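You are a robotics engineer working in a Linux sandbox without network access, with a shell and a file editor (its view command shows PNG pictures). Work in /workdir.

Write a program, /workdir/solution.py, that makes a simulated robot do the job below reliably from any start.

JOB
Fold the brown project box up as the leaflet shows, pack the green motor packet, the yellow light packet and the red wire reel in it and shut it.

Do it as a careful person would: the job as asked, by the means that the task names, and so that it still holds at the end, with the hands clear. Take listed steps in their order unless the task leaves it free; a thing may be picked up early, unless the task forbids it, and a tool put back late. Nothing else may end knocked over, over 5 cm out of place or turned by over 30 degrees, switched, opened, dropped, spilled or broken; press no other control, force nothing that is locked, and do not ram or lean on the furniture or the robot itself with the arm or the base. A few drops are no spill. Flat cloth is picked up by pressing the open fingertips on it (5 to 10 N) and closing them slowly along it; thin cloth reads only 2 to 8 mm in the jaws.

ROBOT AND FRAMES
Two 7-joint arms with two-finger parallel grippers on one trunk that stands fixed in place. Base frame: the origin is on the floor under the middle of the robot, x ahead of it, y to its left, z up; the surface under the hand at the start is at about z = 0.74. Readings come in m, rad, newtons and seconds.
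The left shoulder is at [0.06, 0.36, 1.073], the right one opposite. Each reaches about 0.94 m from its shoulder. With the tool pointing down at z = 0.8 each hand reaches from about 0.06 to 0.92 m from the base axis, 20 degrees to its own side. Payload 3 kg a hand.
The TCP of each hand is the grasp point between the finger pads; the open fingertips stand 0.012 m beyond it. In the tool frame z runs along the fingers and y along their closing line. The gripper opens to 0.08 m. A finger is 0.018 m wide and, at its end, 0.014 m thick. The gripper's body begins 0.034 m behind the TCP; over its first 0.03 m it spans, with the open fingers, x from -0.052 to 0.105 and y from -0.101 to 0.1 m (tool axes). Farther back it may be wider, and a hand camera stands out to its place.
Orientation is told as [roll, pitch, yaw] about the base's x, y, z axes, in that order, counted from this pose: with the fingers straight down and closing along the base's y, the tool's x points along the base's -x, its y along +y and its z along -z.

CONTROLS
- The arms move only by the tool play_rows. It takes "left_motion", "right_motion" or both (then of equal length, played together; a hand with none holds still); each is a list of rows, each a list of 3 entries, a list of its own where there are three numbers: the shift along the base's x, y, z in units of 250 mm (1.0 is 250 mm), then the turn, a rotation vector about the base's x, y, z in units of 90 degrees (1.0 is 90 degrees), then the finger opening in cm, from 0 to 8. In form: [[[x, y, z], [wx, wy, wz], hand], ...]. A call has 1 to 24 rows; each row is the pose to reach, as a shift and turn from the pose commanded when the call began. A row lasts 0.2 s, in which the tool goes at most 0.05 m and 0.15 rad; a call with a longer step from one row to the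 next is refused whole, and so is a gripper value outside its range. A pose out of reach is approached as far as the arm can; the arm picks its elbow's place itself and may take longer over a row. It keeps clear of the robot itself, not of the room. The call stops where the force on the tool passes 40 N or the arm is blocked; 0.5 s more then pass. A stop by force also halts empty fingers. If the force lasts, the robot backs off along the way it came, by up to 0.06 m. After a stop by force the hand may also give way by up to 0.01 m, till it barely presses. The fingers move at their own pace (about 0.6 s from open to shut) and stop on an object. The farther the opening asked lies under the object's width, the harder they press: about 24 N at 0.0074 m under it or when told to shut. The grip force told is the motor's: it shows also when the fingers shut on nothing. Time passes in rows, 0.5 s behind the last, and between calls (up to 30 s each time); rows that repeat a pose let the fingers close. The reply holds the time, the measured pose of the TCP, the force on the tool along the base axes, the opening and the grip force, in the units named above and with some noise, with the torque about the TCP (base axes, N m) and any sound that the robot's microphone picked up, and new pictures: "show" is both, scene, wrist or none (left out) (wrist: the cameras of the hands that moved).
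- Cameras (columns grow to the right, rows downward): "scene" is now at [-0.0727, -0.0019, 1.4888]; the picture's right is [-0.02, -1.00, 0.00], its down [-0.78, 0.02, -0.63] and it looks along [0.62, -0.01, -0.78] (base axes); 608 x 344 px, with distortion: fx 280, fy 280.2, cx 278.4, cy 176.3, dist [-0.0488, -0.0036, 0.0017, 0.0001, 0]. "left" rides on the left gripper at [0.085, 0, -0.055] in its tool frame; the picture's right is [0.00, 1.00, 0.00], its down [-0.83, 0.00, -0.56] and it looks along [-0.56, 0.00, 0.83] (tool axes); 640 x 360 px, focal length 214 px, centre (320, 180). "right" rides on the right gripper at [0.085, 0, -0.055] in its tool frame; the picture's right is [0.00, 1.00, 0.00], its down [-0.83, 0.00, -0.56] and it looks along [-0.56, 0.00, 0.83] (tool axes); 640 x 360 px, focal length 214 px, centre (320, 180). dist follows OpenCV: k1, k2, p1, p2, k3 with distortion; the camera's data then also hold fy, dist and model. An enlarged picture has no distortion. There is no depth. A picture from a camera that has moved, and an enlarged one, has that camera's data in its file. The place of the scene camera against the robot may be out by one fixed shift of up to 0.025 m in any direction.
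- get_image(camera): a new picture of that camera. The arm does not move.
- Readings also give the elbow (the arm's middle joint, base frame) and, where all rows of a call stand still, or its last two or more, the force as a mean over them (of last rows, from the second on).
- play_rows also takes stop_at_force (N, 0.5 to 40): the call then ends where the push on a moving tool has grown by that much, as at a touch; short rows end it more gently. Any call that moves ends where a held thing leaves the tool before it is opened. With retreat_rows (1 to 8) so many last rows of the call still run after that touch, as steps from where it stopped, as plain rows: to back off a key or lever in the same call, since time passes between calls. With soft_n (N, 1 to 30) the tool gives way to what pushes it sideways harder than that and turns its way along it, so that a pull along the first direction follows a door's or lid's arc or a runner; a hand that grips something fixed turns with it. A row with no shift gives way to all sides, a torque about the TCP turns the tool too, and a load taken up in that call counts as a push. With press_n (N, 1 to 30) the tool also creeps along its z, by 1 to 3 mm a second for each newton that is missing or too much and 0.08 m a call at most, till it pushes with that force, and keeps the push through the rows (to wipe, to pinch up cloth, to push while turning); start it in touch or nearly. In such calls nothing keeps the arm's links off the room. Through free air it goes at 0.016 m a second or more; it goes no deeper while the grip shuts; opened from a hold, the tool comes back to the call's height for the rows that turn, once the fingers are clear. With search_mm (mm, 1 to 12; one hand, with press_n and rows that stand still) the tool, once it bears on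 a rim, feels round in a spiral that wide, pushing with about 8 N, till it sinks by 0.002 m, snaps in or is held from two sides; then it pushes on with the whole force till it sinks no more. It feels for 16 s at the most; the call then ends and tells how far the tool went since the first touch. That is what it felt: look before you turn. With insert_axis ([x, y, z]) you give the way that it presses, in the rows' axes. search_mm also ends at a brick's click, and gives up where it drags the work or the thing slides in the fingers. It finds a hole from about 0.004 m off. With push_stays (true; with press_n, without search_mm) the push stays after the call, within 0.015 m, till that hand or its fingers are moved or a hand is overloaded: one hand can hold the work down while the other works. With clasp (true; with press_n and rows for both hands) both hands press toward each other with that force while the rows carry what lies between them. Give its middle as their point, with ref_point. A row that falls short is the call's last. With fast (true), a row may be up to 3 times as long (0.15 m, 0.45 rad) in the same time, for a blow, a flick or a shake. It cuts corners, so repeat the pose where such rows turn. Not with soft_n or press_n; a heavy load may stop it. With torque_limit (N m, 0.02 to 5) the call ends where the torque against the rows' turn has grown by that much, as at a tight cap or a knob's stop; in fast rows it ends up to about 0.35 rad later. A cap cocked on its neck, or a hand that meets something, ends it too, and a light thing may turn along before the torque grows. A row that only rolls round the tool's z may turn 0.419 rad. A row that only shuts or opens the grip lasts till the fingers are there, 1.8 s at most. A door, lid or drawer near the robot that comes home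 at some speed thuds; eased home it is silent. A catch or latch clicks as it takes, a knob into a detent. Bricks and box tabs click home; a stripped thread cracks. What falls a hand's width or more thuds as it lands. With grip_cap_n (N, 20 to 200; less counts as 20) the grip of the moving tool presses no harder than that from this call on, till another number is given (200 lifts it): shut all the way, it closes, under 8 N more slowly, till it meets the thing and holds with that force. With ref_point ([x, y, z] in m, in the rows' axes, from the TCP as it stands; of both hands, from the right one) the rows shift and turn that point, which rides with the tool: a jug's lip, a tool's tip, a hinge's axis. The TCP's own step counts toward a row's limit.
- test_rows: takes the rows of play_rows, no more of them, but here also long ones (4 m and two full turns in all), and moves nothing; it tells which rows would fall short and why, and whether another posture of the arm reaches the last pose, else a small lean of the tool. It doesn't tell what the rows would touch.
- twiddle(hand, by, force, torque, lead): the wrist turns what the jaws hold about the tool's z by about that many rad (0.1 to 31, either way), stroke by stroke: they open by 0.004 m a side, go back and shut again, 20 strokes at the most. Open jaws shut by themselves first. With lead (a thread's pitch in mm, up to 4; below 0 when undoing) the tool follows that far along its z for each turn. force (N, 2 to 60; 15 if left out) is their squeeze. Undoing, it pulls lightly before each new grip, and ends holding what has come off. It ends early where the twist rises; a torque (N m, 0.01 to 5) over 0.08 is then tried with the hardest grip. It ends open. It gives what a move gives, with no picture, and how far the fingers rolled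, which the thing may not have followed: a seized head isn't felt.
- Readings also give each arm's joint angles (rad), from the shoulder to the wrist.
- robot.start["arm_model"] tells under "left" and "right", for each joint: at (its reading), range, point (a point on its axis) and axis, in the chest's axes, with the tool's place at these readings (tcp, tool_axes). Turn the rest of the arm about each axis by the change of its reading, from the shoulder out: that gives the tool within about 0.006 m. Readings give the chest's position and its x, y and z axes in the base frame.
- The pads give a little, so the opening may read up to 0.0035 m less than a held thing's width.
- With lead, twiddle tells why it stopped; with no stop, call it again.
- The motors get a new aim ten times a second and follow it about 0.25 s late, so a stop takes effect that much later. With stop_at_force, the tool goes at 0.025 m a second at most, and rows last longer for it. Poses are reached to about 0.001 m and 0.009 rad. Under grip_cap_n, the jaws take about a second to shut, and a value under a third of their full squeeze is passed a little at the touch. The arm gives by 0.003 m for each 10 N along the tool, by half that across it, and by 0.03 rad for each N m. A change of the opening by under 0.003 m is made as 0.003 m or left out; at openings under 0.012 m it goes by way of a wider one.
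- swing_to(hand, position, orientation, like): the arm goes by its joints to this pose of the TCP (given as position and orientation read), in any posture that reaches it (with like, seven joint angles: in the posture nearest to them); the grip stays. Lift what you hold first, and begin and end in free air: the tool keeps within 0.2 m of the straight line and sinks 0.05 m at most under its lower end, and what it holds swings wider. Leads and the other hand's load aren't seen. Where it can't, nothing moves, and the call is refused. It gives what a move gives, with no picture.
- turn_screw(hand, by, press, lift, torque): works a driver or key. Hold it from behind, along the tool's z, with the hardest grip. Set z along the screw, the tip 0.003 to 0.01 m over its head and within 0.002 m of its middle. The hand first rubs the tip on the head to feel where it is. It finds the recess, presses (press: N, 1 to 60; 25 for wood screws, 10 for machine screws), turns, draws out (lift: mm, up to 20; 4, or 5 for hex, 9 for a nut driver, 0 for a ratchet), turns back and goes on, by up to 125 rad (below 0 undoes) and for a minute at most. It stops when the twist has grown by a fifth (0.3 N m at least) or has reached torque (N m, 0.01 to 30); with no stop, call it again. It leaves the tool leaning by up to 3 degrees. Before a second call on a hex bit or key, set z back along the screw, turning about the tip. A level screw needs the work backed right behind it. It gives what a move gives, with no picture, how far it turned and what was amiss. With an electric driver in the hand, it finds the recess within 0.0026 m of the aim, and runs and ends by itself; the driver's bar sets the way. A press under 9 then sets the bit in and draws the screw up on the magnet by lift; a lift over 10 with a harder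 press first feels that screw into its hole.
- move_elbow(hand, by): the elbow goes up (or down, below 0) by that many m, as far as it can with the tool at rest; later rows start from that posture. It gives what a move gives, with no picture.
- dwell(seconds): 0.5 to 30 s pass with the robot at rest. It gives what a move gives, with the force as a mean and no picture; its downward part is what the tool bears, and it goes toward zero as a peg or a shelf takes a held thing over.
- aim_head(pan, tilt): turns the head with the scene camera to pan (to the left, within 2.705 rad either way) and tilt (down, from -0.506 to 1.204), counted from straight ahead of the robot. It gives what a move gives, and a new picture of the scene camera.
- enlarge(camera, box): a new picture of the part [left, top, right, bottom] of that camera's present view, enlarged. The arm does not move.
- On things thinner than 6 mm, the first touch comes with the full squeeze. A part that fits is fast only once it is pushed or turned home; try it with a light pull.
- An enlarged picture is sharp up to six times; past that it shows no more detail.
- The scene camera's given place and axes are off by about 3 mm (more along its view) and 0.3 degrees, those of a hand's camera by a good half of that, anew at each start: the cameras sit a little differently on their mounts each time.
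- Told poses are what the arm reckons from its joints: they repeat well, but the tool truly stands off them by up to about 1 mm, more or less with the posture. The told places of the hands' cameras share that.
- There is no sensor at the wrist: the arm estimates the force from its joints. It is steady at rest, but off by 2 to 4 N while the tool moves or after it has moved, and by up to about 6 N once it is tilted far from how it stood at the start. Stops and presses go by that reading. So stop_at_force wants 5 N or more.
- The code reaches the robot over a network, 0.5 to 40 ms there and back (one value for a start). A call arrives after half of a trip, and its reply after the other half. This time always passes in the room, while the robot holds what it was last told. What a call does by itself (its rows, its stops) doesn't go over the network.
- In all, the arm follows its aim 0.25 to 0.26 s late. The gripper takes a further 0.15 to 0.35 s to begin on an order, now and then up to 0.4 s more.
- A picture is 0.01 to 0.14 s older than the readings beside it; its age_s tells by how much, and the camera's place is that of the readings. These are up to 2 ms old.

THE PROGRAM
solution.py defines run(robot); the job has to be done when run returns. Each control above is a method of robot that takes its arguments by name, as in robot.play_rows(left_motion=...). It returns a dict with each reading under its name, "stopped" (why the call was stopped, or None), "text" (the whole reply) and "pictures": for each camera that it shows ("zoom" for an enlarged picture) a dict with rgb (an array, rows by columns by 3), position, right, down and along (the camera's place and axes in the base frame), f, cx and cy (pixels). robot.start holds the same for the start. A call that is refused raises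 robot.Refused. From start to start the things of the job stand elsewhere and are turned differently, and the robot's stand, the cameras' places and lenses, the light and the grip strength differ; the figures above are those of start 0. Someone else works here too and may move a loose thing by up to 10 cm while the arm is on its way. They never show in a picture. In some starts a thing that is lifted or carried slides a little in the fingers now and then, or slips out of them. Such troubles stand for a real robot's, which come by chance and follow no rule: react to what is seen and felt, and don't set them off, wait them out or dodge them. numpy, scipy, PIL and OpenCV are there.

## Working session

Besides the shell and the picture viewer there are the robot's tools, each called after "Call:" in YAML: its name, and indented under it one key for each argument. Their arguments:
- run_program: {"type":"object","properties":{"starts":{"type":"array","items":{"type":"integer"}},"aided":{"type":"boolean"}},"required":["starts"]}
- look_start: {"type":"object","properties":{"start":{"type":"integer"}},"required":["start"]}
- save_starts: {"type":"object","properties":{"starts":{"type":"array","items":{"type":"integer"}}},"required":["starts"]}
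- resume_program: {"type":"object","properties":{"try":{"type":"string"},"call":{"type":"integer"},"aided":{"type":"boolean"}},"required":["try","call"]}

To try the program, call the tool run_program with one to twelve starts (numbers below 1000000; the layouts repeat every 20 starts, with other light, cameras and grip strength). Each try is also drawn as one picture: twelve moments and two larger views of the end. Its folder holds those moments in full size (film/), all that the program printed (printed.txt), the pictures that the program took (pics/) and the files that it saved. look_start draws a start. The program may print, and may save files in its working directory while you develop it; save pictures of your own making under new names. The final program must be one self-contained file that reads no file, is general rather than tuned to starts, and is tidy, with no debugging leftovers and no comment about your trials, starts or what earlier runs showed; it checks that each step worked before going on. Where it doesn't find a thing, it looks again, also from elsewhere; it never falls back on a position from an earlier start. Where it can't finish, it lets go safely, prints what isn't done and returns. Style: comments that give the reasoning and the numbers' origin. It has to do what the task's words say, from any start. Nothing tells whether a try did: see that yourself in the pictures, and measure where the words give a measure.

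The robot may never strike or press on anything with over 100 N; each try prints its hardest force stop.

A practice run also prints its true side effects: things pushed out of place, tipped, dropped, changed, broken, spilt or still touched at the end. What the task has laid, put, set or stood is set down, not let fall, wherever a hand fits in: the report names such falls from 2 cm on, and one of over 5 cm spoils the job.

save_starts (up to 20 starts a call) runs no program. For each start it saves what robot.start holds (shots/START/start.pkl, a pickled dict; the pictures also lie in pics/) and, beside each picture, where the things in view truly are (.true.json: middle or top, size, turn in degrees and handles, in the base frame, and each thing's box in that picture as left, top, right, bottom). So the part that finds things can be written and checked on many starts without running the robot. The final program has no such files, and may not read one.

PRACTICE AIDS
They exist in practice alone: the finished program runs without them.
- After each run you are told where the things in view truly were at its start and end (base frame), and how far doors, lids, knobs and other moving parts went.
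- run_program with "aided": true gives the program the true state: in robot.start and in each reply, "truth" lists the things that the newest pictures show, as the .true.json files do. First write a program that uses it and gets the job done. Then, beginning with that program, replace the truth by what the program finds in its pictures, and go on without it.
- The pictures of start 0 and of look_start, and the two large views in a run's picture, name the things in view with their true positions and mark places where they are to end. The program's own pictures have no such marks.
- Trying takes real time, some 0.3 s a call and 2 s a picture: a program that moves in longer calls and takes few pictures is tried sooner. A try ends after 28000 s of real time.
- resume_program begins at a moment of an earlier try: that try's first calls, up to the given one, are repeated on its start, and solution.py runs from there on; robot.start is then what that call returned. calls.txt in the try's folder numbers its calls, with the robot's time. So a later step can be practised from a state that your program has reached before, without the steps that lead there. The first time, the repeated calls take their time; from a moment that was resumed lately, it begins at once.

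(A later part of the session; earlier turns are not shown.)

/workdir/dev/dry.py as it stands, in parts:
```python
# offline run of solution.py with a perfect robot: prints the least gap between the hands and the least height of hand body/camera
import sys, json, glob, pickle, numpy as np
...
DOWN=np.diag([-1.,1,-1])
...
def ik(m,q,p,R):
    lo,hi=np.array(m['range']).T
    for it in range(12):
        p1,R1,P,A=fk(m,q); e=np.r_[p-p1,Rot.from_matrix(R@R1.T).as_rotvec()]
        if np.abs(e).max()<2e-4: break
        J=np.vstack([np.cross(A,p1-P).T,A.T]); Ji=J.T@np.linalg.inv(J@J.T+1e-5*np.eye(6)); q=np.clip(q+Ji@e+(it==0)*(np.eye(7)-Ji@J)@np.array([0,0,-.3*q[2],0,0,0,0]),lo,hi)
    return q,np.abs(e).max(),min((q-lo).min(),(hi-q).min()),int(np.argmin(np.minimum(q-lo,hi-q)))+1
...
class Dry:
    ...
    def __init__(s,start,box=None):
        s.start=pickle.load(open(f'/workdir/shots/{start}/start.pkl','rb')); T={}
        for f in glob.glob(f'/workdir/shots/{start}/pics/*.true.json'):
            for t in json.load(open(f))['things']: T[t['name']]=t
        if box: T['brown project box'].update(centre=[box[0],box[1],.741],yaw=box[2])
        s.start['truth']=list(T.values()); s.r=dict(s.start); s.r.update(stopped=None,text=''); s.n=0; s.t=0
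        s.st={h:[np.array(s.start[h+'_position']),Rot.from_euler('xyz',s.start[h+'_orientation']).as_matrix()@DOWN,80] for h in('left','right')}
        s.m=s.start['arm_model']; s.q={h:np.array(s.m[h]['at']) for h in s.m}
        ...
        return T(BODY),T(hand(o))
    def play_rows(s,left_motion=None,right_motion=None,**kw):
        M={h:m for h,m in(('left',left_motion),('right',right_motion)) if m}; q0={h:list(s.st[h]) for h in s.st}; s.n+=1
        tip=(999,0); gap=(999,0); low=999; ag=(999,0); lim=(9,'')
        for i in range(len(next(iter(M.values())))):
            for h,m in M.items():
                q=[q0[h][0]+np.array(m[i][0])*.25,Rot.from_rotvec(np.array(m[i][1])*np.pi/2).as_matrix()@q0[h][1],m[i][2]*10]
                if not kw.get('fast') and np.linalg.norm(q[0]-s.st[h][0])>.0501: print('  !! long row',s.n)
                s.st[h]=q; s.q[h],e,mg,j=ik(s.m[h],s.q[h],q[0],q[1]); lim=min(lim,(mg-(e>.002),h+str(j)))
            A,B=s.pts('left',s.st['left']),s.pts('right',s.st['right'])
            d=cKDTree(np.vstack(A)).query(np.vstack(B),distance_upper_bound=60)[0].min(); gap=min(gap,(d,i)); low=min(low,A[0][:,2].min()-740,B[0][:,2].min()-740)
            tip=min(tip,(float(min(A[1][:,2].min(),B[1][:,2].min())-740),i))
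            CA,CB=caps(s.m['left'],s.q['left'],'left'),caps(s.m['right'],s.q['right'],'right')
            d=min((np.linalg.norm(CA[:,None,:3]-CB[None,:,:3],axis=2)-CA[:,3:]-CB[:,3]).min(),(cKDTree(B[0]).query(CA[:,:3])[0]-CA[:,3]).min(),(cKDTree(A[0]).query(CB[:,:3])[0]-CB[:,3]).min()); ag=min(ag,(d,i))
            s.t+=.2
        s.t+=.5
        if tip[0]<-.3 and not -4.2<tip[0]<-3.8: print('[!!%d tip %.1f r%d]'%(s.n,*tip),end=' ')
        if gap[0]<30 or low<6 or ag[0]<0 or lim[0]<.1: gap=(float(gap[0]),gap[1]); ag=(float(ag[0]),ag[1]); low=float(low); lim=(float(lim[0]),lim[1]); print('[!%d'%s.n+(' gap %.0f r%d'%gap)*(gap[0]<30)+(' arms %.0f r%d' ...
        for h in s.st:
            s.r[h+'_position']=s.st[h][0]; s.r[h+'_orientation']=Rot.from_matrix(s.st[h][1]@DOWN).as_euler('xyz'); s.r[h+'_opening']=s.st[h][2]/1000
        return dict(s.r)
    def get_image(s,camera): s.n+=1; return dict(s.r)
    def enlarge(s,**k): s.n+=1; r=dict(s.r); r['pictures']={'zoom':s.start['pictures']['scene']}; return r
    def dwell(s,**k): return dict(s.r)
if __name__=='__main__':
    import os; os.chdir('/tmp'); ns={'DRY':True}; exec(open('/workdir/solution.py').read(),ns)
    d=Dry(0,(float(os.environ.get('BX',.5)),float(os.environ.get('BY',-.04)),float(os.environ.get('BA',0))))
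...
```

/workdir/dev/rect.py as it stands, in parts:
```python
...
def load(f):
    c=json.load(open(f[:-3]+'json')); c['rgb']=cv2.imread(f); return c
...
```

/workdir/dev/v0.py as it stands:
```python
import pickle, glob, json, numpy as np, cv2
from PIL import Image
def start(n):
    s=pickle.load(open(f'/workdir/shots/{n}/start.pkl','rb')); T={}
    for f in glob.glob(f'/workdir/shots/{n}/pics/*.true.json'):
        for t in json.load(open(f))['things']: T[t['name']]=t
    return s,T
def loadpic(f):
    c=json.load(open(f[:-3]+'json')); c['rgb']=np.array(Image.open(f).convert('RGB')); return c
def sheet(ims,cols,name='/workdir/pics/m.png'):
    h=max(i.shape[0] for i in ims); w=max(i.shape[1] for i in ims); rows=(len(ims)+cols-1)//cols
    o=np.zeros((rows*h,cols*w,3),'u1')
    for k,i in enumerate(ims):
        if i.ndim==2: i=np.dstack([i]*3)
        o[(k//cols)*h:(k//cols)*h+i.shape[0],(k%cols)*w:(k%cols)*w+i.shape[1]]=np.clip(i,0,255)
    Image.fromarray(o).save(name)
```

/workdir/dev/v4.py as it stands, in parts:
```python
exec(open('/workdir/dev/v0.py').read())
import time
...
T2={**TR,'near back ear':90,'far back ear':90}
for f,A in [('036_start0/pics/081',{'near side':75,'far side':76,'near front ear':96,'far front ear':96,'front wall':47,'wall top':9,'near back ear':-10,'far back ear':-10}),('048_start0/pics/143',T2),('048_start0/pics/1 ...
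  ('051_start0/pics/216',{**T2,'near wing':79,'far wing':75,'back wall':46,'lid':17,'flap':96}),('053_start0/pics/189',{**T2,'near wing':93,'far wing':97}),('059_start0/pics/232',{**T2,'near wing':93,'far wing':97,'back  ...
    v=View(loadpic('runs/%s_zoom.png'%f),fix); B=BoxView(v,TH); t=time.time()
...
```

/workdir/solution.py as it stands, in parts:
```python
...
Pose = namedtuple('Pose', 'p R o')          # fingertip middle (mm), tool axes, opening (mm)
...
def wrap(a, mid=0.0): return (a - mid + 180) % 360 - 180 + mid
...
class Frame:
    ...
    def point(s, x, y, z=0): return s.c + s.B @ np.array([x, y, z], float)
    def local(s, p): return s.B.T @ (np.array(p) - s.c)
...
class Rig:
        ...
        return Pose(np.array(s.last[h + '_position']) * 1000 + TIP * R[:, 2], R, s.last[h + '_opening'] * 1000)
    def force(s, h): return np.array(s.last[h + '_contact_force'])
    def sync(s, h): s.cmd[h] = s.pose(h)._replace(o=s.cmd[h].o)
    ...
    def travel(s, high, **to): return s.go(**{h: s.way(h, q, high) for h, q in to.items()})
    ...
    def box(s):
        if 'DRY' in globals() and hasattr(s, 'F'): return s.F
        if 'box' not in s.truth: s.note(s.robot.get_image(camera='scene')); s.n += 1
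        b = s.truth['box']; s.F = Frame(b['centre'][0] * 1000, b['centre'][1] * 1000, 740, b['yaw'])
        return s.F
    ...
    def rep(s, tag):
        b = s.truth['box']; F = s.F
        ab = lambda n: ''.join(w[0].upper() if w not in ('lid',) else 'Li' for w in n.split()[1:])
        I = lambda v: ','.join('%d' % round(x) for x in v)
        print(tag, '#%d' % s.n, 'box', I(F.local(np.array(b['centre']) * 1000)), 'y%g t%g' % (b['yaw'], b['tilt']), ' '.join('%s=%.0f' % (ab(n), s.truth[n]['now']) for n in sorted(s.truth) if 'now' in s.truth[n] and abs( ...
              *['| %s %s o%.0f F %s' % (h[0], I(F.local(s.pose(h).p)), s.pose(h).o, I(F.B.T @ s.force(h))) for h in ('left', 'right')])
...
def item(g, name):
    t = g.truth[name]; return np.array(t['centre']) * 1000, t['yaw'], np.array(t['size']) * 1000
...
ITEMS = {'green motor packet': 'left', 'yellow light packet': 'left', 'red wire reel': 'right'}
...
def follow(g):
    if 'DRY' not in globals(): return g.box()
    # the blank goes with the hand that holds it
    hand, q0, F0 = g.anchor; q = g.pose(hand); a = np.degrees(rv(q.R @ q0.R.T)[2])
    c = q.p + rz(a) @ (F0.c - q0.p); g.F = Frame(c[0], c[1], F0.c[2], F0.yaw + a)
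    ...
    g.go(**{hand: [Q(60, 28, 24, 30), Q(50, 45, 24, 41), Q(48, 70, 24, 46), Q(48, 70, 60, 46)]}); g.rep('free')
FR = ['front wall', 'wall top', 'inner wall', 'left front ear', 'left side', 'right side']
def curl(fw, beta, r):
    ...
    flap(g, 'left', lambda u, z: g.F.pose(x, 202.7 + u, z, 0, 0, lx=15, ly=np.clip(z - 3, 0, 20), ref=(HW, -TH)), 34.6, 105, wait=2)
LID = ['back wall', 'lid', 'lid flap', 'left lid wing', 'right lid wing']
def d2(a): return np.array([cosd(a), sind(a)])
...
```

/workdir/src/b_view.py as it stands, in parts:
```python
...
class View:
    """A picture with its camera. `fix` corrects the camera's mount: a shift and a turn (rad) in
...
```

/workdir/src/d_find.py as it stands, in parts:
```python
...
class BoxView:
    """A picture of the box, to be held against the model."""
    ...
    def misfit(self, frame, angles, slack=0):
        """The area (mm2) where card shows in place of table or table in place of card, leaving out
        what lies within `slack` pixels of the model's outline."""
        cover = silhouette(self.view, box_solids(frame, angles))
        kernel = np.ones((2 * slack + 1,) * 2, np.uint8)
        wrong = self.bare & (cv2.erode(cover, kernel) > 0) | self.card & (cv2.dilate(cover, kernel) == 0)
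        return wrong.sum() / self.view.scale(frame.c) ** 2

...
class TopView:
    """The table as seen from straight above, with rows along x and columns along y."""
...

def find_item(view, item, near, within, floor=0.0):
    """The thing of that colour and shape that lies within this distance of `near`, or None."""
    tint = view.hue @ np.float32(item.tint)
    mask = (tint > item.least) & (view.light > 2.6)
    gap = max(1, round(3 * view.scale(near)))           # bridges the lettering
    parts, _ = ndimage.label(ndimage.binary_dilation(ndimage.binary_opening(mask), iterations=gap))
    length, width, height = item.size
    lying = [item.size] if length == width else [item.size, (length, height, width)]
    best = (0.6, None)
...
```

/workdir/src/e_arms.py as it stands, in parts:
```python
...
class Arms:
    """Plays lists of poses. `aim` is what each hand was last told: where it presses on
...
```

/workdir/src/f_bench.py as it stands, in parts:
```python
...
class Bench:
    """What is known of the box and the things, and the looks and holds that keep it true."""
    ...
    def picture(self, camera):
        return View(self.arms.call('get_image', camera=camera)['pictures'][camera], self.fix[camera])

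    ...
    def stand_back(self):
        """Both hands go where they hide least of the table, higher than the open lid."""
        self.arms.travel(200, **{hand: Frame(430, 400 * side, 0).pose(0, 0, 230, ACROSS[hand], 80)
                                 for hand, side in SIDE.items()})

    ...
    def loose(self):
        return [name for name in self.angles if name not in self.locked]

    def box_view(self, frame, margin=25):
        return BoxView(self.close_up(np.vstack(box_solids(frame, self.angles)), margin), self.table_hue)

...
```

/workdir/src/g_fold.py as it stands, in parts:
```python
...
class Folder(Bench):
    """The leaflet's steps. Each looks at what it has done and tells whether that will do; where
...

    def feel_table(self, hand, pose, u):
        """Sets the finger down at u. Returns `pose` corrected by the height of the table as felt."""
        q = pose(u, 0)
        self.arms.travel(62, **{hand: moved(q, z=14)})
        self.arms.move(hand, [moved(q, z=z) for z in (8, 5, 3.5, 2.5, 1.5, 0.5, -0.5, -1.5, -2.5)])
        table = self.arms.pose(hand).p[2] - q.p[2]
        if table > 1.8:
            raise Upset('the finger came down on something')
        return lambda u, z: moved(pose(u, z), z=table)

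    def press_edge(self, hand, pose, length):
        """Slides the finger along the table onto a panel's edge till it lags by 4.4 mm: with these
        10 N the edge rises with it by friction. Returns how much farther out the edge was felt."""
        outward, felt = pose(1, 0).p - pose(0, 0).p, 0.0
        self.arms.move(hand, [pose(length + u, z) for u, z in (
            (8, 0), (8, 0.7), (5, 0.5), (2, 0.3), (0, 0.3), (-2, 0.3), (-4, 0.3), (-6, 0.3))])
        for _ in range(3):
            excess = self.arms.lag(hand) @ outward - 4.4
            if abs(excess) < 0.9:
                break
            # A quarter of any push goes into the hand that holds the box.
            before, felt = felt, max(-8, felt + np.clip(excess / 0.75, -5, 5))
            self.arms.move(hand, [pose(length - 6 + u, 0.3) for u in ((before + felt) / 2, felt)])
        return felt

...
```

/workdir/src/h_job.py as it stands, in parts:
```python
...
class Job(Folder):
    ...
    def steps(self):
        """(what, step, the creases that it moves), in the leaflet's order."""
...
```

```bash
cd /workdir; cat > dev/hook.py <<'E'


# ================= development hook (not part of the final program)
import pickle, zlib, base64, os
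np.set_printoptions(precision=1, suppress=True, linewidth=250)
class Dev: n = 0; truth = {}; fresh = set(); log = open('log.txt', 'w'); t = 0; job = None
def L(*a): print('#%d t%.0f' % (Dev.n, Dev.t), *a, file=Dev.log, flush=True)
def tname(n): return 'brown project box ' + n.replace('near wing', 'left lid wing').replace('far wing', 'right lid wing').replace('near ', 'left ').replace('far ', 'right ').replace('flap', 'lid flap')
def ab(n): return {'floor': 'FL', 'flap': 'Fp', 'lid': 'Li', 'far wing': 'fW', 'near wing': 'nW'}.get(n) or ''.join(w[0] if w in ('near', 'far') else w[0].upper() for w in n.split())
def tangles(): return {n: Dev.truth[tname(n)]['now'] for n in PANELS if tname(n) in Dev.truth}
def tbox():
    b = Dev.truth.get('brown project box')
    return b and Frame(b['centre'][0] * 1000, b['centre'][1] * 1000, b['yaw'])
def note(r):
    Dev.t = r['time_s']; Dev.fresh = set()
    for t in r.get('truth') or []:
        old = Dev.truth.get(t['name'])
        if old and 'centre' in t and 'moves' not in t and np.linalg.norm(np.subtract(t['centre'], old['centre'])) > .02 and min(np.linalg.norm(np.subtract(t['centre'], r[h + '_position'])) for h in SIDE) > .05 and 'inside' not in t['name']:
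            L('MOVED', t['name'], old['centre'], t['centre'])
        Dev.truth[t['name']] = t; Dev.fresh.add(t['name'])
_call = Arms.call
def call(self, control, **a):
    r = _call(self, control, **a); Dev.n += 1; note(r)
    if r['stopped']: L('STOP', r['stopped'][:110], hands())
    for l in r['text'].split('\n'):
        if l.startswith('heard'): L(l[:100])
    if VERBOSE and control in ('play_rows', 'dwell'): L('   ', hands(), angs())
    return r
Arms.call = call
I = lambda v: ','.join('%d' % round(x) for x in v)
def hands():
    j = Dev.job; F = tbox() or j.box
    return ' '.join('%s %s o%.0f F%s' % (h[0], I(F.local(j.arms.pose(h).p)), j.arms.pose(h).o, I(np.array(j.arms.reply[h + '_contact_force']) @ F.R)) for h in SIDE)
def angs(): return ' '.join('%s%.0f' % (ab(n), a) for n, a in tangles().items() if abs(a) > 1.5 and not (n in Dev.job.locked and abs(a - 90) < 3.5))
def err():
    j = Dev.job; T = tbox()
    return 'box %s y%.1f' % (I(j.box.c[:2]), j.box.yaw) + (' e%s %.1f' % (T.local(j.box.c)[:2], wrap(j.box.yaw - T.yaw)) + (' TILT%g' % Dev.truth['brown project box']['tilt'] if Dev.truth['brown project box']['tilt'] else '') if T else '')
_place = BoxView.place
def place(self, frame, angles, loose, reaches):
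    r = _place(self, frame, angles, loose, reaches); Dev.share = r[1]; Dev.mis = self.misfit(r[0], angles, 4); return r
BoxView.place = place
_look = Bench.look
def look(self, *creases):
    self.follow(); before = dict(box=(*self.box.c[:2], self.box.yaw), angles=dict(self.angles), loose=self.loose(), creases=creases, fix=self.fix['scene'], hue=self.table_hue, held=bool(self.held))
    try: _look(self, *creases)
    finally:
        T = tangles(); B = tbox()
        pickle.dump(dict(before, truth=T, tbox=B and (*B.c[:2], B.yaw)), open('look_%03d.pkl' % Dev.n, 'wb'))
        L('look', err(), 'sh%.2f mis%.0f' % (Dev.share, Dev.mis), ' '.join('%s=%.0f/%s' % (ab(n), self.angles.get(n, 0), '%.0f' % T[n] if n in T else '?') for n in creases), '|', angs() if creases else '')
Bench.look = look
_align = align
def align(views, *a, **k):
    x, s = _align(views, *a, **k)
    if len(views) > 3: L('calib', (100 * s).round(), x[3:6], x[6:9] * 1000, x[9:12], x[15:18])
    return x, s
_find = find_item
def find_item(view, item, near, within, floor=0.0):
    f = _find(view, item, near, within, floor); t = Dev.truth.get(item.name)
    L('find', item.name.split()[0], 'f%.0f' % view.picture['f'], f and '%s y%.0f h%d' % (I(f.frame.c[:2]), f.frame.yaw, f.size[2]), t and f and 'e%s %.0f' % (f.frame.c[:2] - np.array(t['centre'][:2]) * 1000, wrap(2 * (f.frame.yaw - t['yaw'])) / 2), t and 'z%.0f t%g' % (t['centre'][2] * 1000 - 740, t['tilt']))
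    return f
Job.find_item = staticmethod(find_item)
_edge = Folder.press_edge
def press_edge(self, hand, pose, length):
    f = _edge(self, hand, pose, length); L('edge felt %.1f table %.1f' % (f, (pose(length, 0).p - [0, 0, TABLE])[2]), hands()); return f
Folder.press_edge = press_edge
_print = print
def print(*a, **k):
    if 'file' not in k: L('PRINT', *a)
    _print(*a, **k)
def freeze(j):
    fr = lambda F: F and (*F.c[:2], F.yaw)
    return dict(n=Dev.n, fix=j.fix, hue=j.table_hue, box=fr(j.box), angles=j.angles, locked=j.locked, work=fr(j.work), edge=j.edge, room=None if j.room is None else np.clip(j.room, 0, 100).astype('u1'),
                found={i.name: (fr(f.frame), f.size) for i, f in j.found.items() if f}, held=j.held and (*j.held[:2], tuple(j.held[2]), fr(j.held[3])), aim={h: tuple(q) for h, q in j.arms.aim.items()}, clicks=j.arms.clicks,
                scene=j.scene and {k: v for k, v in j.scene.picture.items() if k != 'rgb'}, truth=Dev.truth)
def thaw(j, s):
    Dev.n = s['n']; Dev.truth = s['truth']; j.fix = s['fix']; j.table_hue = s['hue']; j.box = Frame(*s['box']); j.angles = s['angles']; j.locked = s['locked']; j.work = Frame(*s['work']); j.edge = s['edge']; j.room = s['room'].astype(float)
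    j.found = {i: Found(Frame(*s['found'][i.name][0]), s['found'][i.name][1]) for i in ITEMS if i.name in s['found']}
    j.held = s['held'] and (*s['held'][:2], Pose(*s['held'][2]), Frame(*s['held'][3])); j.arms.aim = {h: Pose(*q) for h, q in s['aim'].items()}; j.arms.clicks = s['clicks']
    j.scene = View(dict(s['scene'], rgb=np.full((344, 608, 3), 99, 'u1')), j.fix['scene']); j.top = TopView(j.scene)
_attempt = Bench.attempt
def attempt(self, what, *a, **k):
    if Dev.job is None:
        Dev.job = self; note(self.arms.reply)
        if STATE: thaw(self, pickle.loads(zlib.decompress(base64.b64decode(STATE))))
    global FROM
    if FROM and FROM not in what: return
    FROM = None
    open('state_%03d_%s.b64' % (Dev.n, what.replace(' ', '_')), 'wb').write(base64.b64encode(zlib.compress(pickle.dumps(freeze(self)))))
    if UNTIL and UNTIL in what: L('END', err(), angs()); raise StopIteration
    L('==', what); _attempt(self, what, *a, **k)
    if 'things' in what: L('work', I(self.work.c[:2]), 'edge', self.edge, err())
Bench.attempt = attempt
_run = run
def run(robot):
    try: _run(robot)
    except StopIteration: return
    Dev.job.box_view(Dev.job.box, 60); B = tbox()
    L('FINAL', err(), angs(), B and [(I(B.local(np.array(t['centre']) * 1000)), t['tilt']) for t in [Dev.truth.get(i.name) for i in ITEMS] if t])
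E
cat > dev/build <<'E'
#!/usr/bin/env python3
# build [final] [until=WORDS] [from=RUNDIR:WORDS] [v] [extra=FILE]
import sys, glob, re
o=dict((a.split('=',1)+[1])[:2] for a in sys.argv[1:])
s=''.join(open(f).read() for f in sorted(glob.glob('/workdir/src/?_*.py')))
if 'final' not in o:
    state=frm=None
    if 'from' in o:
        run,frm=o['from'].split(':'); f=sorted(glob.glob('/workdir/runs/%s*/state_*%s*.b64'%(run,frm.replace(' ','_'))))[0]; state=open(f).read(); print(f)
    s+='\n\nSTATE=%r\nFROM=%r\nUNTIL=%r\nVERBOSE=%r\n'%(state,frm,o.get('until'),'v' in o)+open('/workdir/dev/hook.py').read()
    if 'extra' in o: s+=open('/workdir/dev/'+o['extra']).read()
compile(s,'solution.py','exec'); open('/workdir/solution.py','w').write(s); print(len(s.split('\n')),'lines')
E
chmod +x dev/build
cat > dev/dry2.py <<'E'
import sys,os; sys.argv+=['']; src=open('/workdir/dev/dry.py').read(); exec(src[:src.index("if __name__")])
import glob
ns={}; exec(''.join(open(f).read() for f in sorted(glob.glob('/workdir/src/?_*.py'))),ns); globals().update({k:ns[k] for k in('Frame','Bench','Job','Arms','View','TopView','Found','ITEMS','wrap')})
NOM={'side':89,'ear':90,'front wall':47,'wing':95,'flap':54,'back wall':46,'lid':11}
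def go(n):
    d=Dry(n); T={t['name']:t for t in d.start['truth']}; b=T['brown project box']; fr=lambda t:Frame(t['centre'][0]*1e3,t['centre'][1]*1e3,t['yaw'])
    v=View(d.start['pictures']['scene'],np.zeros(6)); top=TopView(v); F,_=top.box({},np.array([600,0])); e=fr(b).c-F.c; v.place=v.place+e
    def find_box(s): s.stand_back(); s.box=fr(b); s.scene=v
    def calibrate(s):
        m=Frame(*s.box.point(0,44)[:2],0)
        for x,y,t in((0,110,90),(-90,130,0)): s.arms.travel(220,**{h:m.pose(x,k*y,220,-k*t,80) for h,k in ns['SIDE'].items()})
        s.stand_back()
    def look(s,*c):
        for k in c: s.angles[k]=89 if k=='lid' and s.angles.get('lid',0)>50 else [a for w,a in NOM.items() if w in k.replace('near','')][0]
    def spot(s,i): s.item=i; return s.found.setdefault(i,Found(fr(T[i.name]),i.size))
    Bench.find_box=find_box; Bench.calibrate=calibrate; Bench.look=look; Job.spot=spot; Bench.picture=lambda s,c:v
    ns['find_item']=lambda v,i,near,w,floor=0:Found(Frame(*near[:2],j.found[i].frame.yaw),i.size)
    def lag(s,h):
        f=sys._getframe(1).f_code.co_name
        return np.array([0,0,7.]) if f=='hold' else 4.4*sys._getframe(1).f_locals['outward'] if f=='press_edge' else np.zeros(3)
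    Arms.lag=lag
    def pose(s,h):
        q=_pose(s,h); f=sys._getframe(1).f_code.co_name
        return q._replace(o=j.item.size[1]) if f=='pick' else ns['moved'](q,z=2.5) if f=='feel_table' else q
    Arms.pose=pose
    j=Job(d); j.arms.clicks=2
    for st in j.steps():
        if 'v' in sys.argv: print('\n'+st[0],'t%.0f'%d.t,end=' ')
        j.attempt(*st)
        if 'things' in st[0]: print('\nSTART',n,'mid',j.box.point(0,44)[:2].round(),'work',j.work.c[:2],'edge',j.edge,end=' ')
        if 'clear' in st[0]: print('park',[(j.found[i].frame.c[:2].round().tolist(),round(np.linalg.norm(j.found[i].frame.c-fr(T[i.name]).c))) for i in ITEMS],end=' ')
        if 'short' in sys.argv and 'turn' in st[0]: break
    print('time %.0f calls %d'%(d.t,d.n))
_pose=Arms.pose
for n in sys.argv[1].split(','): go(int(n))
E
sed -i "s/if tip\[0\]<-.3 and not -4.2<tip\[0\]<-3.8:/if tip[0]<-.3 and not -4.2<tip[0]<-3.8 and not -2.6<tip[0]<-2.4:/" dev/dry.py
time python3 dev/dry2.py 0 v
```

```text
find the blank and the things t0 
START 0 mid [583.  13.] work [512. -32.] edge 360.0 
clear the table round the blank t14 [!25 lim -0.56 left4] [!35 lim -1.00 left1] park [([636.0, 280.0], 47), ([416.0, 268.0], 100), ([584.0, -260.0], 18)] 
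turn the blank t69 [!36 lim -1.00 left1] [!37 lim -1.00 left1] [!38 lim -1.00 left3] [!39 lim -1.00 left1] 
fold the far side t82 [!40 lim -1.00 left1] [!41 lim -1.00 left1] 
fold the near side t104 
fold the near front ear t122 
fold the far front ear t133 
raise the front wall t144 [!!66 tip -2.0 r0] [!66 lim -1.00 left1] [!67 lim -1.00 left1] [!68 lim -1.00 left3] 
lock the front wall t169 [!!77 tip -2.0 r0] [!77 lim -1.00 left3] [!78 lim -1.00 left1] [!79 lim -1.00 left1] [!!83 tip -2.0 r0] [!83 gap 29 r3 lim -1.00 left1] 
fold the near back ear t198 [!91 lim -1.00 left1] [!92 gap 30 r9 lim -1.00 left3] [!93 gap 28 r8 lim -1.00 left3] [!94 lim -1.00 left3] [!95 lim -1.00 left1] 
fold the far back ear t216 [!96 lim -1.00 left1] [!97 gap 30 r9 lim -1.00 left3] [!98 gap 28 r8 lim -1.00 left1] [!99 lim -1.00 left3] [!100 lim -1.00 left1] 
fold the near wing t228 [!104 lim -1.00 left1] [!105 lim -1.00 left1] [!106 lim -1.00 left1] [!107 lim -1.00 left1] [!108 lim -1.00 left1] [!109 lim -1.00 left1] [!110 lim -1.00 left1] 
fold the far wing t251 [!!111 tip -2.0 r0] [!114 lim -1.00 left1] [!115 lim -1.00 left1] [!116 lim -1.00 left1] [!117 lim -1.00 left1] [!118 lim -1.00 left1] [!119 lim -1.00 left1] [!120 lim -1.00 left1] 
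fold the flap t273 [!121 lim -1.00 left1] [!122 lim -1.00 left1] [!123 gap 26 r7 lim -1.00 left1] [!124 gap 26 r0 lim -1.00 left1] [!125 gap 26 r4 lim -1.00 left1] [!126 lim -1.00 left1] [!127 lim -1.00 left1] 
raise the lid t292 [!!128 tip -2.0 r0] [!131 lim -1.00 left1] [!132 lim -1.00 left1] [!133 lim -1.00 left1] [!134 lim -1.00 left1] [!135 lim -1.00 left1] [!136 lim -1.00 left1] [!137 lim -1.00 left1] [!138 lim -1.00 left1] 
pack the green motor packet t319 [!141 lim -1.00 left1] [!142 lim -1.00 left1] [!143 lim -1.00 left1] [!144 lim -1.00 left1] [!145 lim -1.00 left1] [!146 lim -1.00 left1] [!147 lim -1.00 left1] [!148 lim -1.00 left1] [!149 lim -1.00 left1] [!150 lim -1.00 left1] [!151 lim -1.00 left1] 
pack the yellow light packet t344 [!153 lim -1.00 left1] [!154 lim -1.00 left1] [!155 lim -1.00 left1] [!156 lim -1.00 left1] [!157 lim -1.00 left1] [!158 lim -1.00 left1] [!159 lim -1.00 left1] [!160 lim -1.00 left1] [!161 lim -1.00 left1] [!162 lim -1.00 left1] [!163 lim -1.00 left1] 
pack the red wire reel t367 [!164 lim -1.00 left1] 
shut the box t385 [!176 lim -1.00 left1] [!179 lim -1.00 left1] [!180 lim -1.00 left1] [!183 gap 26 r12 lim -1.00 left1] [!184 gap 27 r0 lim -1.00 left1] [!186 lim -1.00 left1] [!187 lim -1.00 left1] [!188 lim -1.00 left1] time 424 calls 192
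real	0m9.139s
user	0m8.737s
sys	0m0.183s
```

```bash
cd /workdir; python3 - <<'E'
p='dev/dry.py'; s=open(p).read()
s=s.replace("for it in range(12):","for it in range(40):").replace("1e-5*np.eye(6)); q=np.clip(q+Ji@e+(it==0)*(np.eye(7)-Ji@J)@np.array([0,0,-.3*q[2],0,0,0,0]),lo,hi)","2e-4*np.eye(6)); dq=Ji@e+(it<2)*(np.eye(7)-Ji@J)@np.array([0,0,-.3*q[2],0,-.1*q[4],0,0]); q=np.clip(q+dq*min(1,.15/np.abs(dq).max()),lo,hi)")
open(p,'w').write(s)
E
python3 dev/dry2.py 0 v; python3 - <<'E'
exec(open('/workdir/dev/v0.py').read())
print(np.round(start(0)[0]['arm_model']['left']['range'],2))
E
```

```text
find the blank and the things t0 
START 0 mid [583.  13.] work [512. -32.] edge 360.0 
clear the table round the blank t14 [!25 lim -0.55 left2] [!35 lim -0.53 left4] park [([636.0, 280.0], 47), ([416.0, 268.0], 100), ([584.0, -260.0], 18)] 
turn the blank t69 
fold the far side t82 [!46 arms -21 r16] [!47 arms -11 r0] 
fold the near side t104 
fold the near front ear t122 
fold the far front ear t133 [!63 arms -2 r8] 
raise the front wall t144 [!!66 tip -2.0 r0] 
lock the front wall t169 [!!77 tip -2.0 r0] [!!83 tip -2.0 r0] [!83 gap 29 r3] 
fold the near back ear t198 [!92 gap 30 r9] [!93 gap 28 r8] 
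fold the far back ear t216 [!97 gap 30 r9] [!98 gap 28 r8] 
fold the near wing t228 [!108 arms -7 r16] 
fold the far wing t251 [!!111 tip -2.0 r0] 
fold the flap t273 [!123 gap 26 r7] [!124 gap 26 r0] [!125 gap 26 r4] 
raise the lid t292 [!!128 tip -2.0 r0] 
pack the green motor packet t319 
pack the yellow light packet t344 
pack the red wire reel t367 
shut the box t385 [!183 gap 26 r12] [!184 gap 27 r0] time 424 calls 192
[[-2.86  2.86]
 [-1.73  1.73]
 [-2.86  2.86]
 [ 0.1   3.04]
 [-2.86  2.86]
 [-0.58  3.12]
 [-3.65  2.08]]
```

```bash
cd /workdir; python3 dev/dry2.py $(seq -s, 0 19) short | grep -v '^$' | sed 's/\.0\b//g; s/\. / /g' | cut -c1-330
```

```text
START 0 mid [583  13.] work [512 -32.] edge 360 [!25 lim -0.55 left2] [!35 lim -0.53 left4] park [([636, 280], 47), ([416, 268], 100), ([584, -260], 18)] time 82 calls 39
START 1 mid [579  40.] work [512 -32.] edge 360 [!5 lim -0.74 right4] [!15 lim -0.74 right4] park [([709, 279], 0), ([504, 316], 51), ([423, -247], 0)] time 51 calls 19
START 2 mid [510 -65.] work [460 -36.] edge 264 [!5 lim 0.10 right4] [!6 gap 0 r10 lim 0.05 left4] [!7 gap 2 r0 lim 0.08 left4] [!8 gap 12 r0] [!9 gap 13 r0] [!10 gap 2 r3 lim 0.10 left4] [!11 gap 2 r1 lim 0.01 left4] [!12 gap 26 r0 lim 0.03 left4] [!13 lim 0.05 left4] [!14 gap 15 r3 lim -1.00 left4] [!15 gap 15 r0] [!16 gap 11 
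START 3 mid [580 -43.] work [480 -80.] edge 312 [!18 arms -11 r3] [!19 arms -11 r0] [!20 arms -11 r0] [!21 gap 24 r3] [!24 gap 26 r3] [!25 gap 25 r1 lim -0.69 left4] [!35 lim -1.00 left2] park [([608, 228], 19), ([384, 220], 82), ([432, -304], 22)] [!36 lim -1.00 left2] [!37 lim -1.00 left2] [!38 arms -48 r23 lim -1.00 left2] [!
START 4 mid [670  51.] work [560 -32.] edge 408 [!6 gap 1 r8 arms -49 r12] [!7 gap 3 r0 arms -45 r0] [!8 gap 1 r2 arms -45 r0] [!9 gap 2 r0 arms -44 r0] [!10 gap 2 r0 arms -45 r1] [!11 gap 1 r7 arms -44 r0] [!12 gap 2 r0 arms -38 r1] [!13 gap 3 r0 arms -37 r0] [!14 gap 2 r3 arms -37 r2] [!15 gap 2 r0 arms -63 r21 lim -0.73 left4
START 5 mid [435  21.] work [448 -40.] edge 264 [!15 lim -1.00 left4] [!21 lim 0.02 right4] [!22 lim 0.04 right4] [!23 lim 0.05 right4] [!24 lim -1.00 right4] [!25 lim -1.00 left4] park [([496, 308], 35), ([590, 260], 0), ([324, -240], 80)] time 59 calls 29
START 6 mid [452 -38.] work [464 -32.] edge 264 [!5 lim -1.00 right4] [!11 lim 0.01 left4] [!12 lim 0.04 left4] [!13 lim 0.05 left4] [!14 lim -1.00 left4] [!15 lim 0.00 right4] [!16 lim -1.00 left4] [!26 lim 0.00 right4] park [([328, 248], 116), ([600, 248], 78), ([568, -288], 84)] time 80 calls 39
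START 7 mid [463   3.] work [480 -32.] edge 264 [!5 lim 0.07 right4] [!16 lim 0.07 right4] [!17 lim 0.08 right4] [!20 lim 0.10 right4] [!21 lim 0.03 right4] [!22 lim 0.05 right4] [!23 lim 0.06 right4] [!24 lim 0.00 right4] [!25 lim -1.00 right4] park [([549, 368], 0), ([576, 268], 79), ([324, -232], 29)] [!27 lim 0.05 right7] ti
START 8 mid [561 -54.] work [480 -32.] edge 260 [!5 lim -0.61 right4] [!11 lim 0.02 left4] [!12 lim 0.04 left4] [!13 lim 0.05 left4] [!14 lim -1.00 left4] [!15 lim -0.61 right4] [!16 lim -1.00 left4] [!26 lim -0.61 right4] park [([320, 232], 142), ([484, 316], 25), ([444, -300], 77)] time 84 calls 39
START 9 mid [590  24.] work [508 -32.] edge 356 park [([579, 338], 0), ([720, 264], 57), ([416, -244], 91)] time 62 calls 29
START 10 mid [413 -24.] work [428 -32.] edge 268 [!11 lim 0.01 left4] [!12 lim 0.03 left4] [!13 lim 0.04 left4] [!14 lim -1.00 left4] [!16 lim -1.00 left4] park [([332, 268], 89), ([564, 248], 46), ([496, -288], 0)] time 57 calls 29
START 11 mid [466  40.] work [472 -32.] edge 260 [!5 lim -0.76 right4] [!16 gap 17 r19 arms -25 r3 lim -1.00 right2] [!17 gap 20 r0 lim -1.00 right2] [!18 gap 28 r0 lim -1.00 right2] [!19 lim -1.00 right2] [!20 gap 26 r3 lim -1.00 right2] [!21 gap 19 r9 lim -1.00 right2] [!22 gap 28 r0 lim -1.00 right2] [!23 lim -1.00 right2] [!
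START 12 mid [495 115.] work [472 -32.] edge 264 [!5 lim 0.10 right4] [!6 lim 0.07 left4] [!7 lim 0.08 left4] [!10 lim 0.09 left4] [!11 lim 0.07 left4] [!12 lim 0.09 left4] [!14 lim 0.04 left4] [!16 lim 0.04 left4] park [([368, 356], 26), ([604, 364], 61), ([460, -260], 158)] time 84 calls 39
START 13 mid [659 -90.] work [512 -32.] edge 360 [!6 gap 10 r14] [!7 gap 26 r0 arms -2 r1] [!8 arms -20 r4] [!9 arms -20 r0] [!10 arms -20 r0] [!25 arms -18 r23 lim -0.73 left4] [!26 arms -23 r1 lim -0.73 left4] [!27 arms -23 r0] [!36 lim -1.00 left2] [!37 lim -1.00 left2] park [([608, 268], 105), ([720, 188], 47), ([432, -248],
START 14 mid [625 -88.] work [508 -32.] edge 356 [!25 lim -0.57 left2] [!35 lim -0.56 left4] park [([652, 244], 158), ([724, 184], 89), ([556, -352], 28)] time 78 calls 39
START 15 mid [499  -6.] work [432 -24.] edge 268 [!6 gap 1 r10 arms -24 r9] [!7 gap 2 r0 arms -22 r0] [!8 gap 12 r0 arms -36 r4] [!9 gap 21 r0 arms -36 r0] [!10 gap 2 r3 arms -36 r0] [!11 gap 1 r2 arms -23 r0 lim 0.01 left4] [!12 gap 20 r0 arms -25 r2 lim 0.03 left4] [!13 gap 26 r0 arms -25 r0 lim 0.05 left4] [!14 gap 2 r3 arms 
START 16 mid [471 -45.] work [476 -32.] edge 216 [!5 lim -1.00 right4] [!11 lim -1.00 left4] [!12 lim -1.00 left4] [!13 lim 0.00 left4] [!14 lim -1.00 left4] [!15 lim 0.05 right4] [!16 lim -1.00 left4] [!26 lim -1.00 right4] park [([272, 192], 83), ([572, 268], 154), ([432, -316], 22)] time 80 calls 39
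START 17 mid [538  65.] work [476 -24.] edge 308 [!5 lim 0.08 right4] [!11 lim 0.09 left4] [!14 lim 0.06 left4] [!16 lim 0.06 left4] park [([364, 276], 17), ([468, 328], 55), ([556, -240], 76)] time 79 calls 39
START 18 mid [ 532 -165.] work [480 -80.] edge 312 [!5 lim -1.00 right4] [!15 lim -1.00 right4] [!25 lim -0.59 left4] [!26 lim -1.00 right4] [!35 lim -0.59 left4] park [([640, 184], 76), ([368, 212], 158), ([604, -428], 78)] time 83 calls 39
START 19 mid [437  69.] work [416  40.] edge 264 [!5 lim -0.54 right2] [!11 lim -1.00 left4] [!12 lim -1.00 left4] [!13 lim -1.00 left4] [!14 lim -1.00 left4] [!15 lim -1.00 left4] [!16 lim -0.54 right2] [!25 lim 0.08 left4] park [([320, 340], 88), ([567, 345], 0), ([452, -204], 56)] [!26 lim -1.00 left7] [!27 lim -1.00 left7] [
```

```bash
cd /workdir; cat > dev/q3.py <<'E'
import sys; src=open('/workdir/dev/dry.py').read(); exec(src[:src.index("if __name__")])
m=pickle.load(open('/workdir/shots/0/start.pkl','rb'))['arm_model']['left']
print(np.round(m['point'],3),np.round(m['axis'],2),m['at'])
for z in(.76,.85,.97):
  for hd in(0,-45,-90):
    out=[]; q=np.array(m['at'])
    for d in(.5,.45,.4,.36,.33,.3,.27,.24):
        R=Rot.from_euler('z',hd,degrees=True).as_matrix()@DOWN
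        for k in range(3): q,e,mg,j=ik(m,q,np.array([.06+d*.95,.36-d*.31,z]),R)
        out.append('%.2f:%.2f%s'%(d,q[3],'!'*int(e>.002)))
    print(z,hd,*out)
E
python3 dev/q3.py
```

```text
[[0.06  0.36  0.   ]
 [0.06  0.36  0.   ]
 [0.033 0.361 0.315]
 [0.115 0.355 0.322]
 [0.457 0.33  0.13 ]
 [0.457 0.33  0.13 ]
 [0.545 0.323 0.024]] [[ 0.    0.   -1.  ]
 [ 0.04  1.    0.  ]
 [ 0.09 -0.   -1.  ]
 [ 0.08  1.    0.  ]
 [-0.75  0.05  0.66]
 [ 0.07  1.    0.  ]
 [ 0.   -0.    1.  ]] [0.03648, -0.08535, 0.03927, 2.37661, 0.00401, 0.85015, 0.07313]
0.76 0 0.50:2.35 0.45:2.52 0.40:2.67 0.36:2.79 0.33:2.88 0.30:2.96 0.27:3.04! 0.24:3.04!
0.76 -45 0.50:2.35 0.45:2.52 0.40:2.67 0.36:2.79 0.33:2.88 0.30:2.96 0.27:3.04! 0.24:3.04!
0.76 -90 0.50:2.35 0.45:2.51 0.40:2.67 0.36:2.79 0.33:2.88 0.30:2.96 0.27:3.04! 0.24:3.04!
0.85 0 0.50:2.40 0.45:2.57 0.40:2.73 0.36:2.85 0.33:2.95 0.30:3.04 0.27:3.04! 0.24:3.04!
0.85 -45 0.50:2.40 0.45:2.57 0.40:2.73 0.36:2.85 0.33:2.95 0.30:3.04 0.27:3.04! 0.24:3.04!
0.85 -90 0.50:2.40 0.45:2.57 0.40:2.73 0.36:2.85 0.33:2.95 0.30:3.04 0.27:3.04! 0.24:3.04!
0.97 0 0.50:2.36 0.45:2.52 0.40:2.68 0.36:2.80 0.33:2.88 0.30:2.97 0.27:3.04! 0.24:3.04!
0.97 -45 0.50:2.36 0.45:2.52 0.40:2.68 0.36:2.80 0.33:2.88 0.30:2.97 0.27:3.04! 0.24:3.04!
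0.97 -90 0.50:2.36 0.45:2.52 0.40:2.68 0.36:2.80 0.33:2.88 0.30:2.97 0.27:3.04! 0.24:3.04!
```

```bash
cd /workdir; cat > dev/q3.py <<'E'
import sys,glob; src=open('/workdir/dev/dry.py').read(); exec(src[:src.index("if __name__")])
exec(''.join(open(f).read() for f in sorted(glob.glob('/workdir/src/[a-e]_*.py'))))
M=pickle.load(open('/workdir/shots/0/start.pkl','rb'))['arm_model']
def q4(h,q):
    a=np.array(M[h]['at'])
    for k in range(4): a,e,mg,j=ik(M[h],a,tcp(q)/1000,q.R)
    return mg-(e>.002)*e*30
for y in(0,-30,-60,-90,-120,-150):
    out=[]
    for x in(410,430,450,470,490):
        F=Frame(x,y,0)
        out.append('%5.2f/%5.2f/%5.2f'%(min(q4('left',F.pose(-128,179,z,-90,ly=24,ref=(BACK,HALF))) for z in(0,62)),min(q4('right',F.pose(-139,15,z,90,ly=-15,ref=(BACK,-HALF))) for z in(0,62)),q4('right',F.pose(0,-54,46,90,ly=-45,ref=(0,-HALF)))))
    print('%4d'%y,*out,sep='   ')
E
python3 dev/q3.py; python3 - <<'E'
exec(open('/workdir/dev/v0.py').read())
sheet([255*(start(n)[0]['pictures']['scene']['rgb'][:260,60:520]/255)**.8 for n in (5,10,15,19,9,16)],3)
print([k for k in start(19)[1] if 'box' not in k])
E
```

```text
   0    0.08/ 0.31/ 0.56    0.11/ 0.34/ 0.61    0.15/ 0.36/ 0.65    0.18/ 0.40/ 0.69    0.23/ 0.43/ 0.72
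 -30    0.13/ 0.29/ 0.51    0.16/ 0.30/ 0.56    0.20/ 0.32/ 0.60    0.23/ 0.34/ 0.65    0.27/ 0.37/ 0.69
 -60    0.20/ 0.24/ 0.47    0.22/ 0.26/ 0.51    0.25/ 0.29/ 0.56    0.29/ 0.31/ 0.61    0.32/ 0.33/ 0.65
 -90    0.26/ 0.15/ 0.43    0.29/ 0.22/ 0.48    0.31/ 0.24/ 0.53    0.34/ 0.27/ 0.58    0.37/ 0.30/ 0.63
-120    0.33/ 0.07/ 0.40    0.35/ 0.12/ 0.45    0.38/ 0.22/ 0.50    0.40/ 0.23/ 0.55    0.43/ 0.26/ 0.60
-150    0.40/ 0.15/ 0.38    0.42/ 0.17/ 0.43    0.44/ 0.12/ 0.48    0.46/ 0.22/ 0.53    0.49/ 0.23/ 0.59
['green motor packet', 'yellow light packet', 'red wire reel']
```

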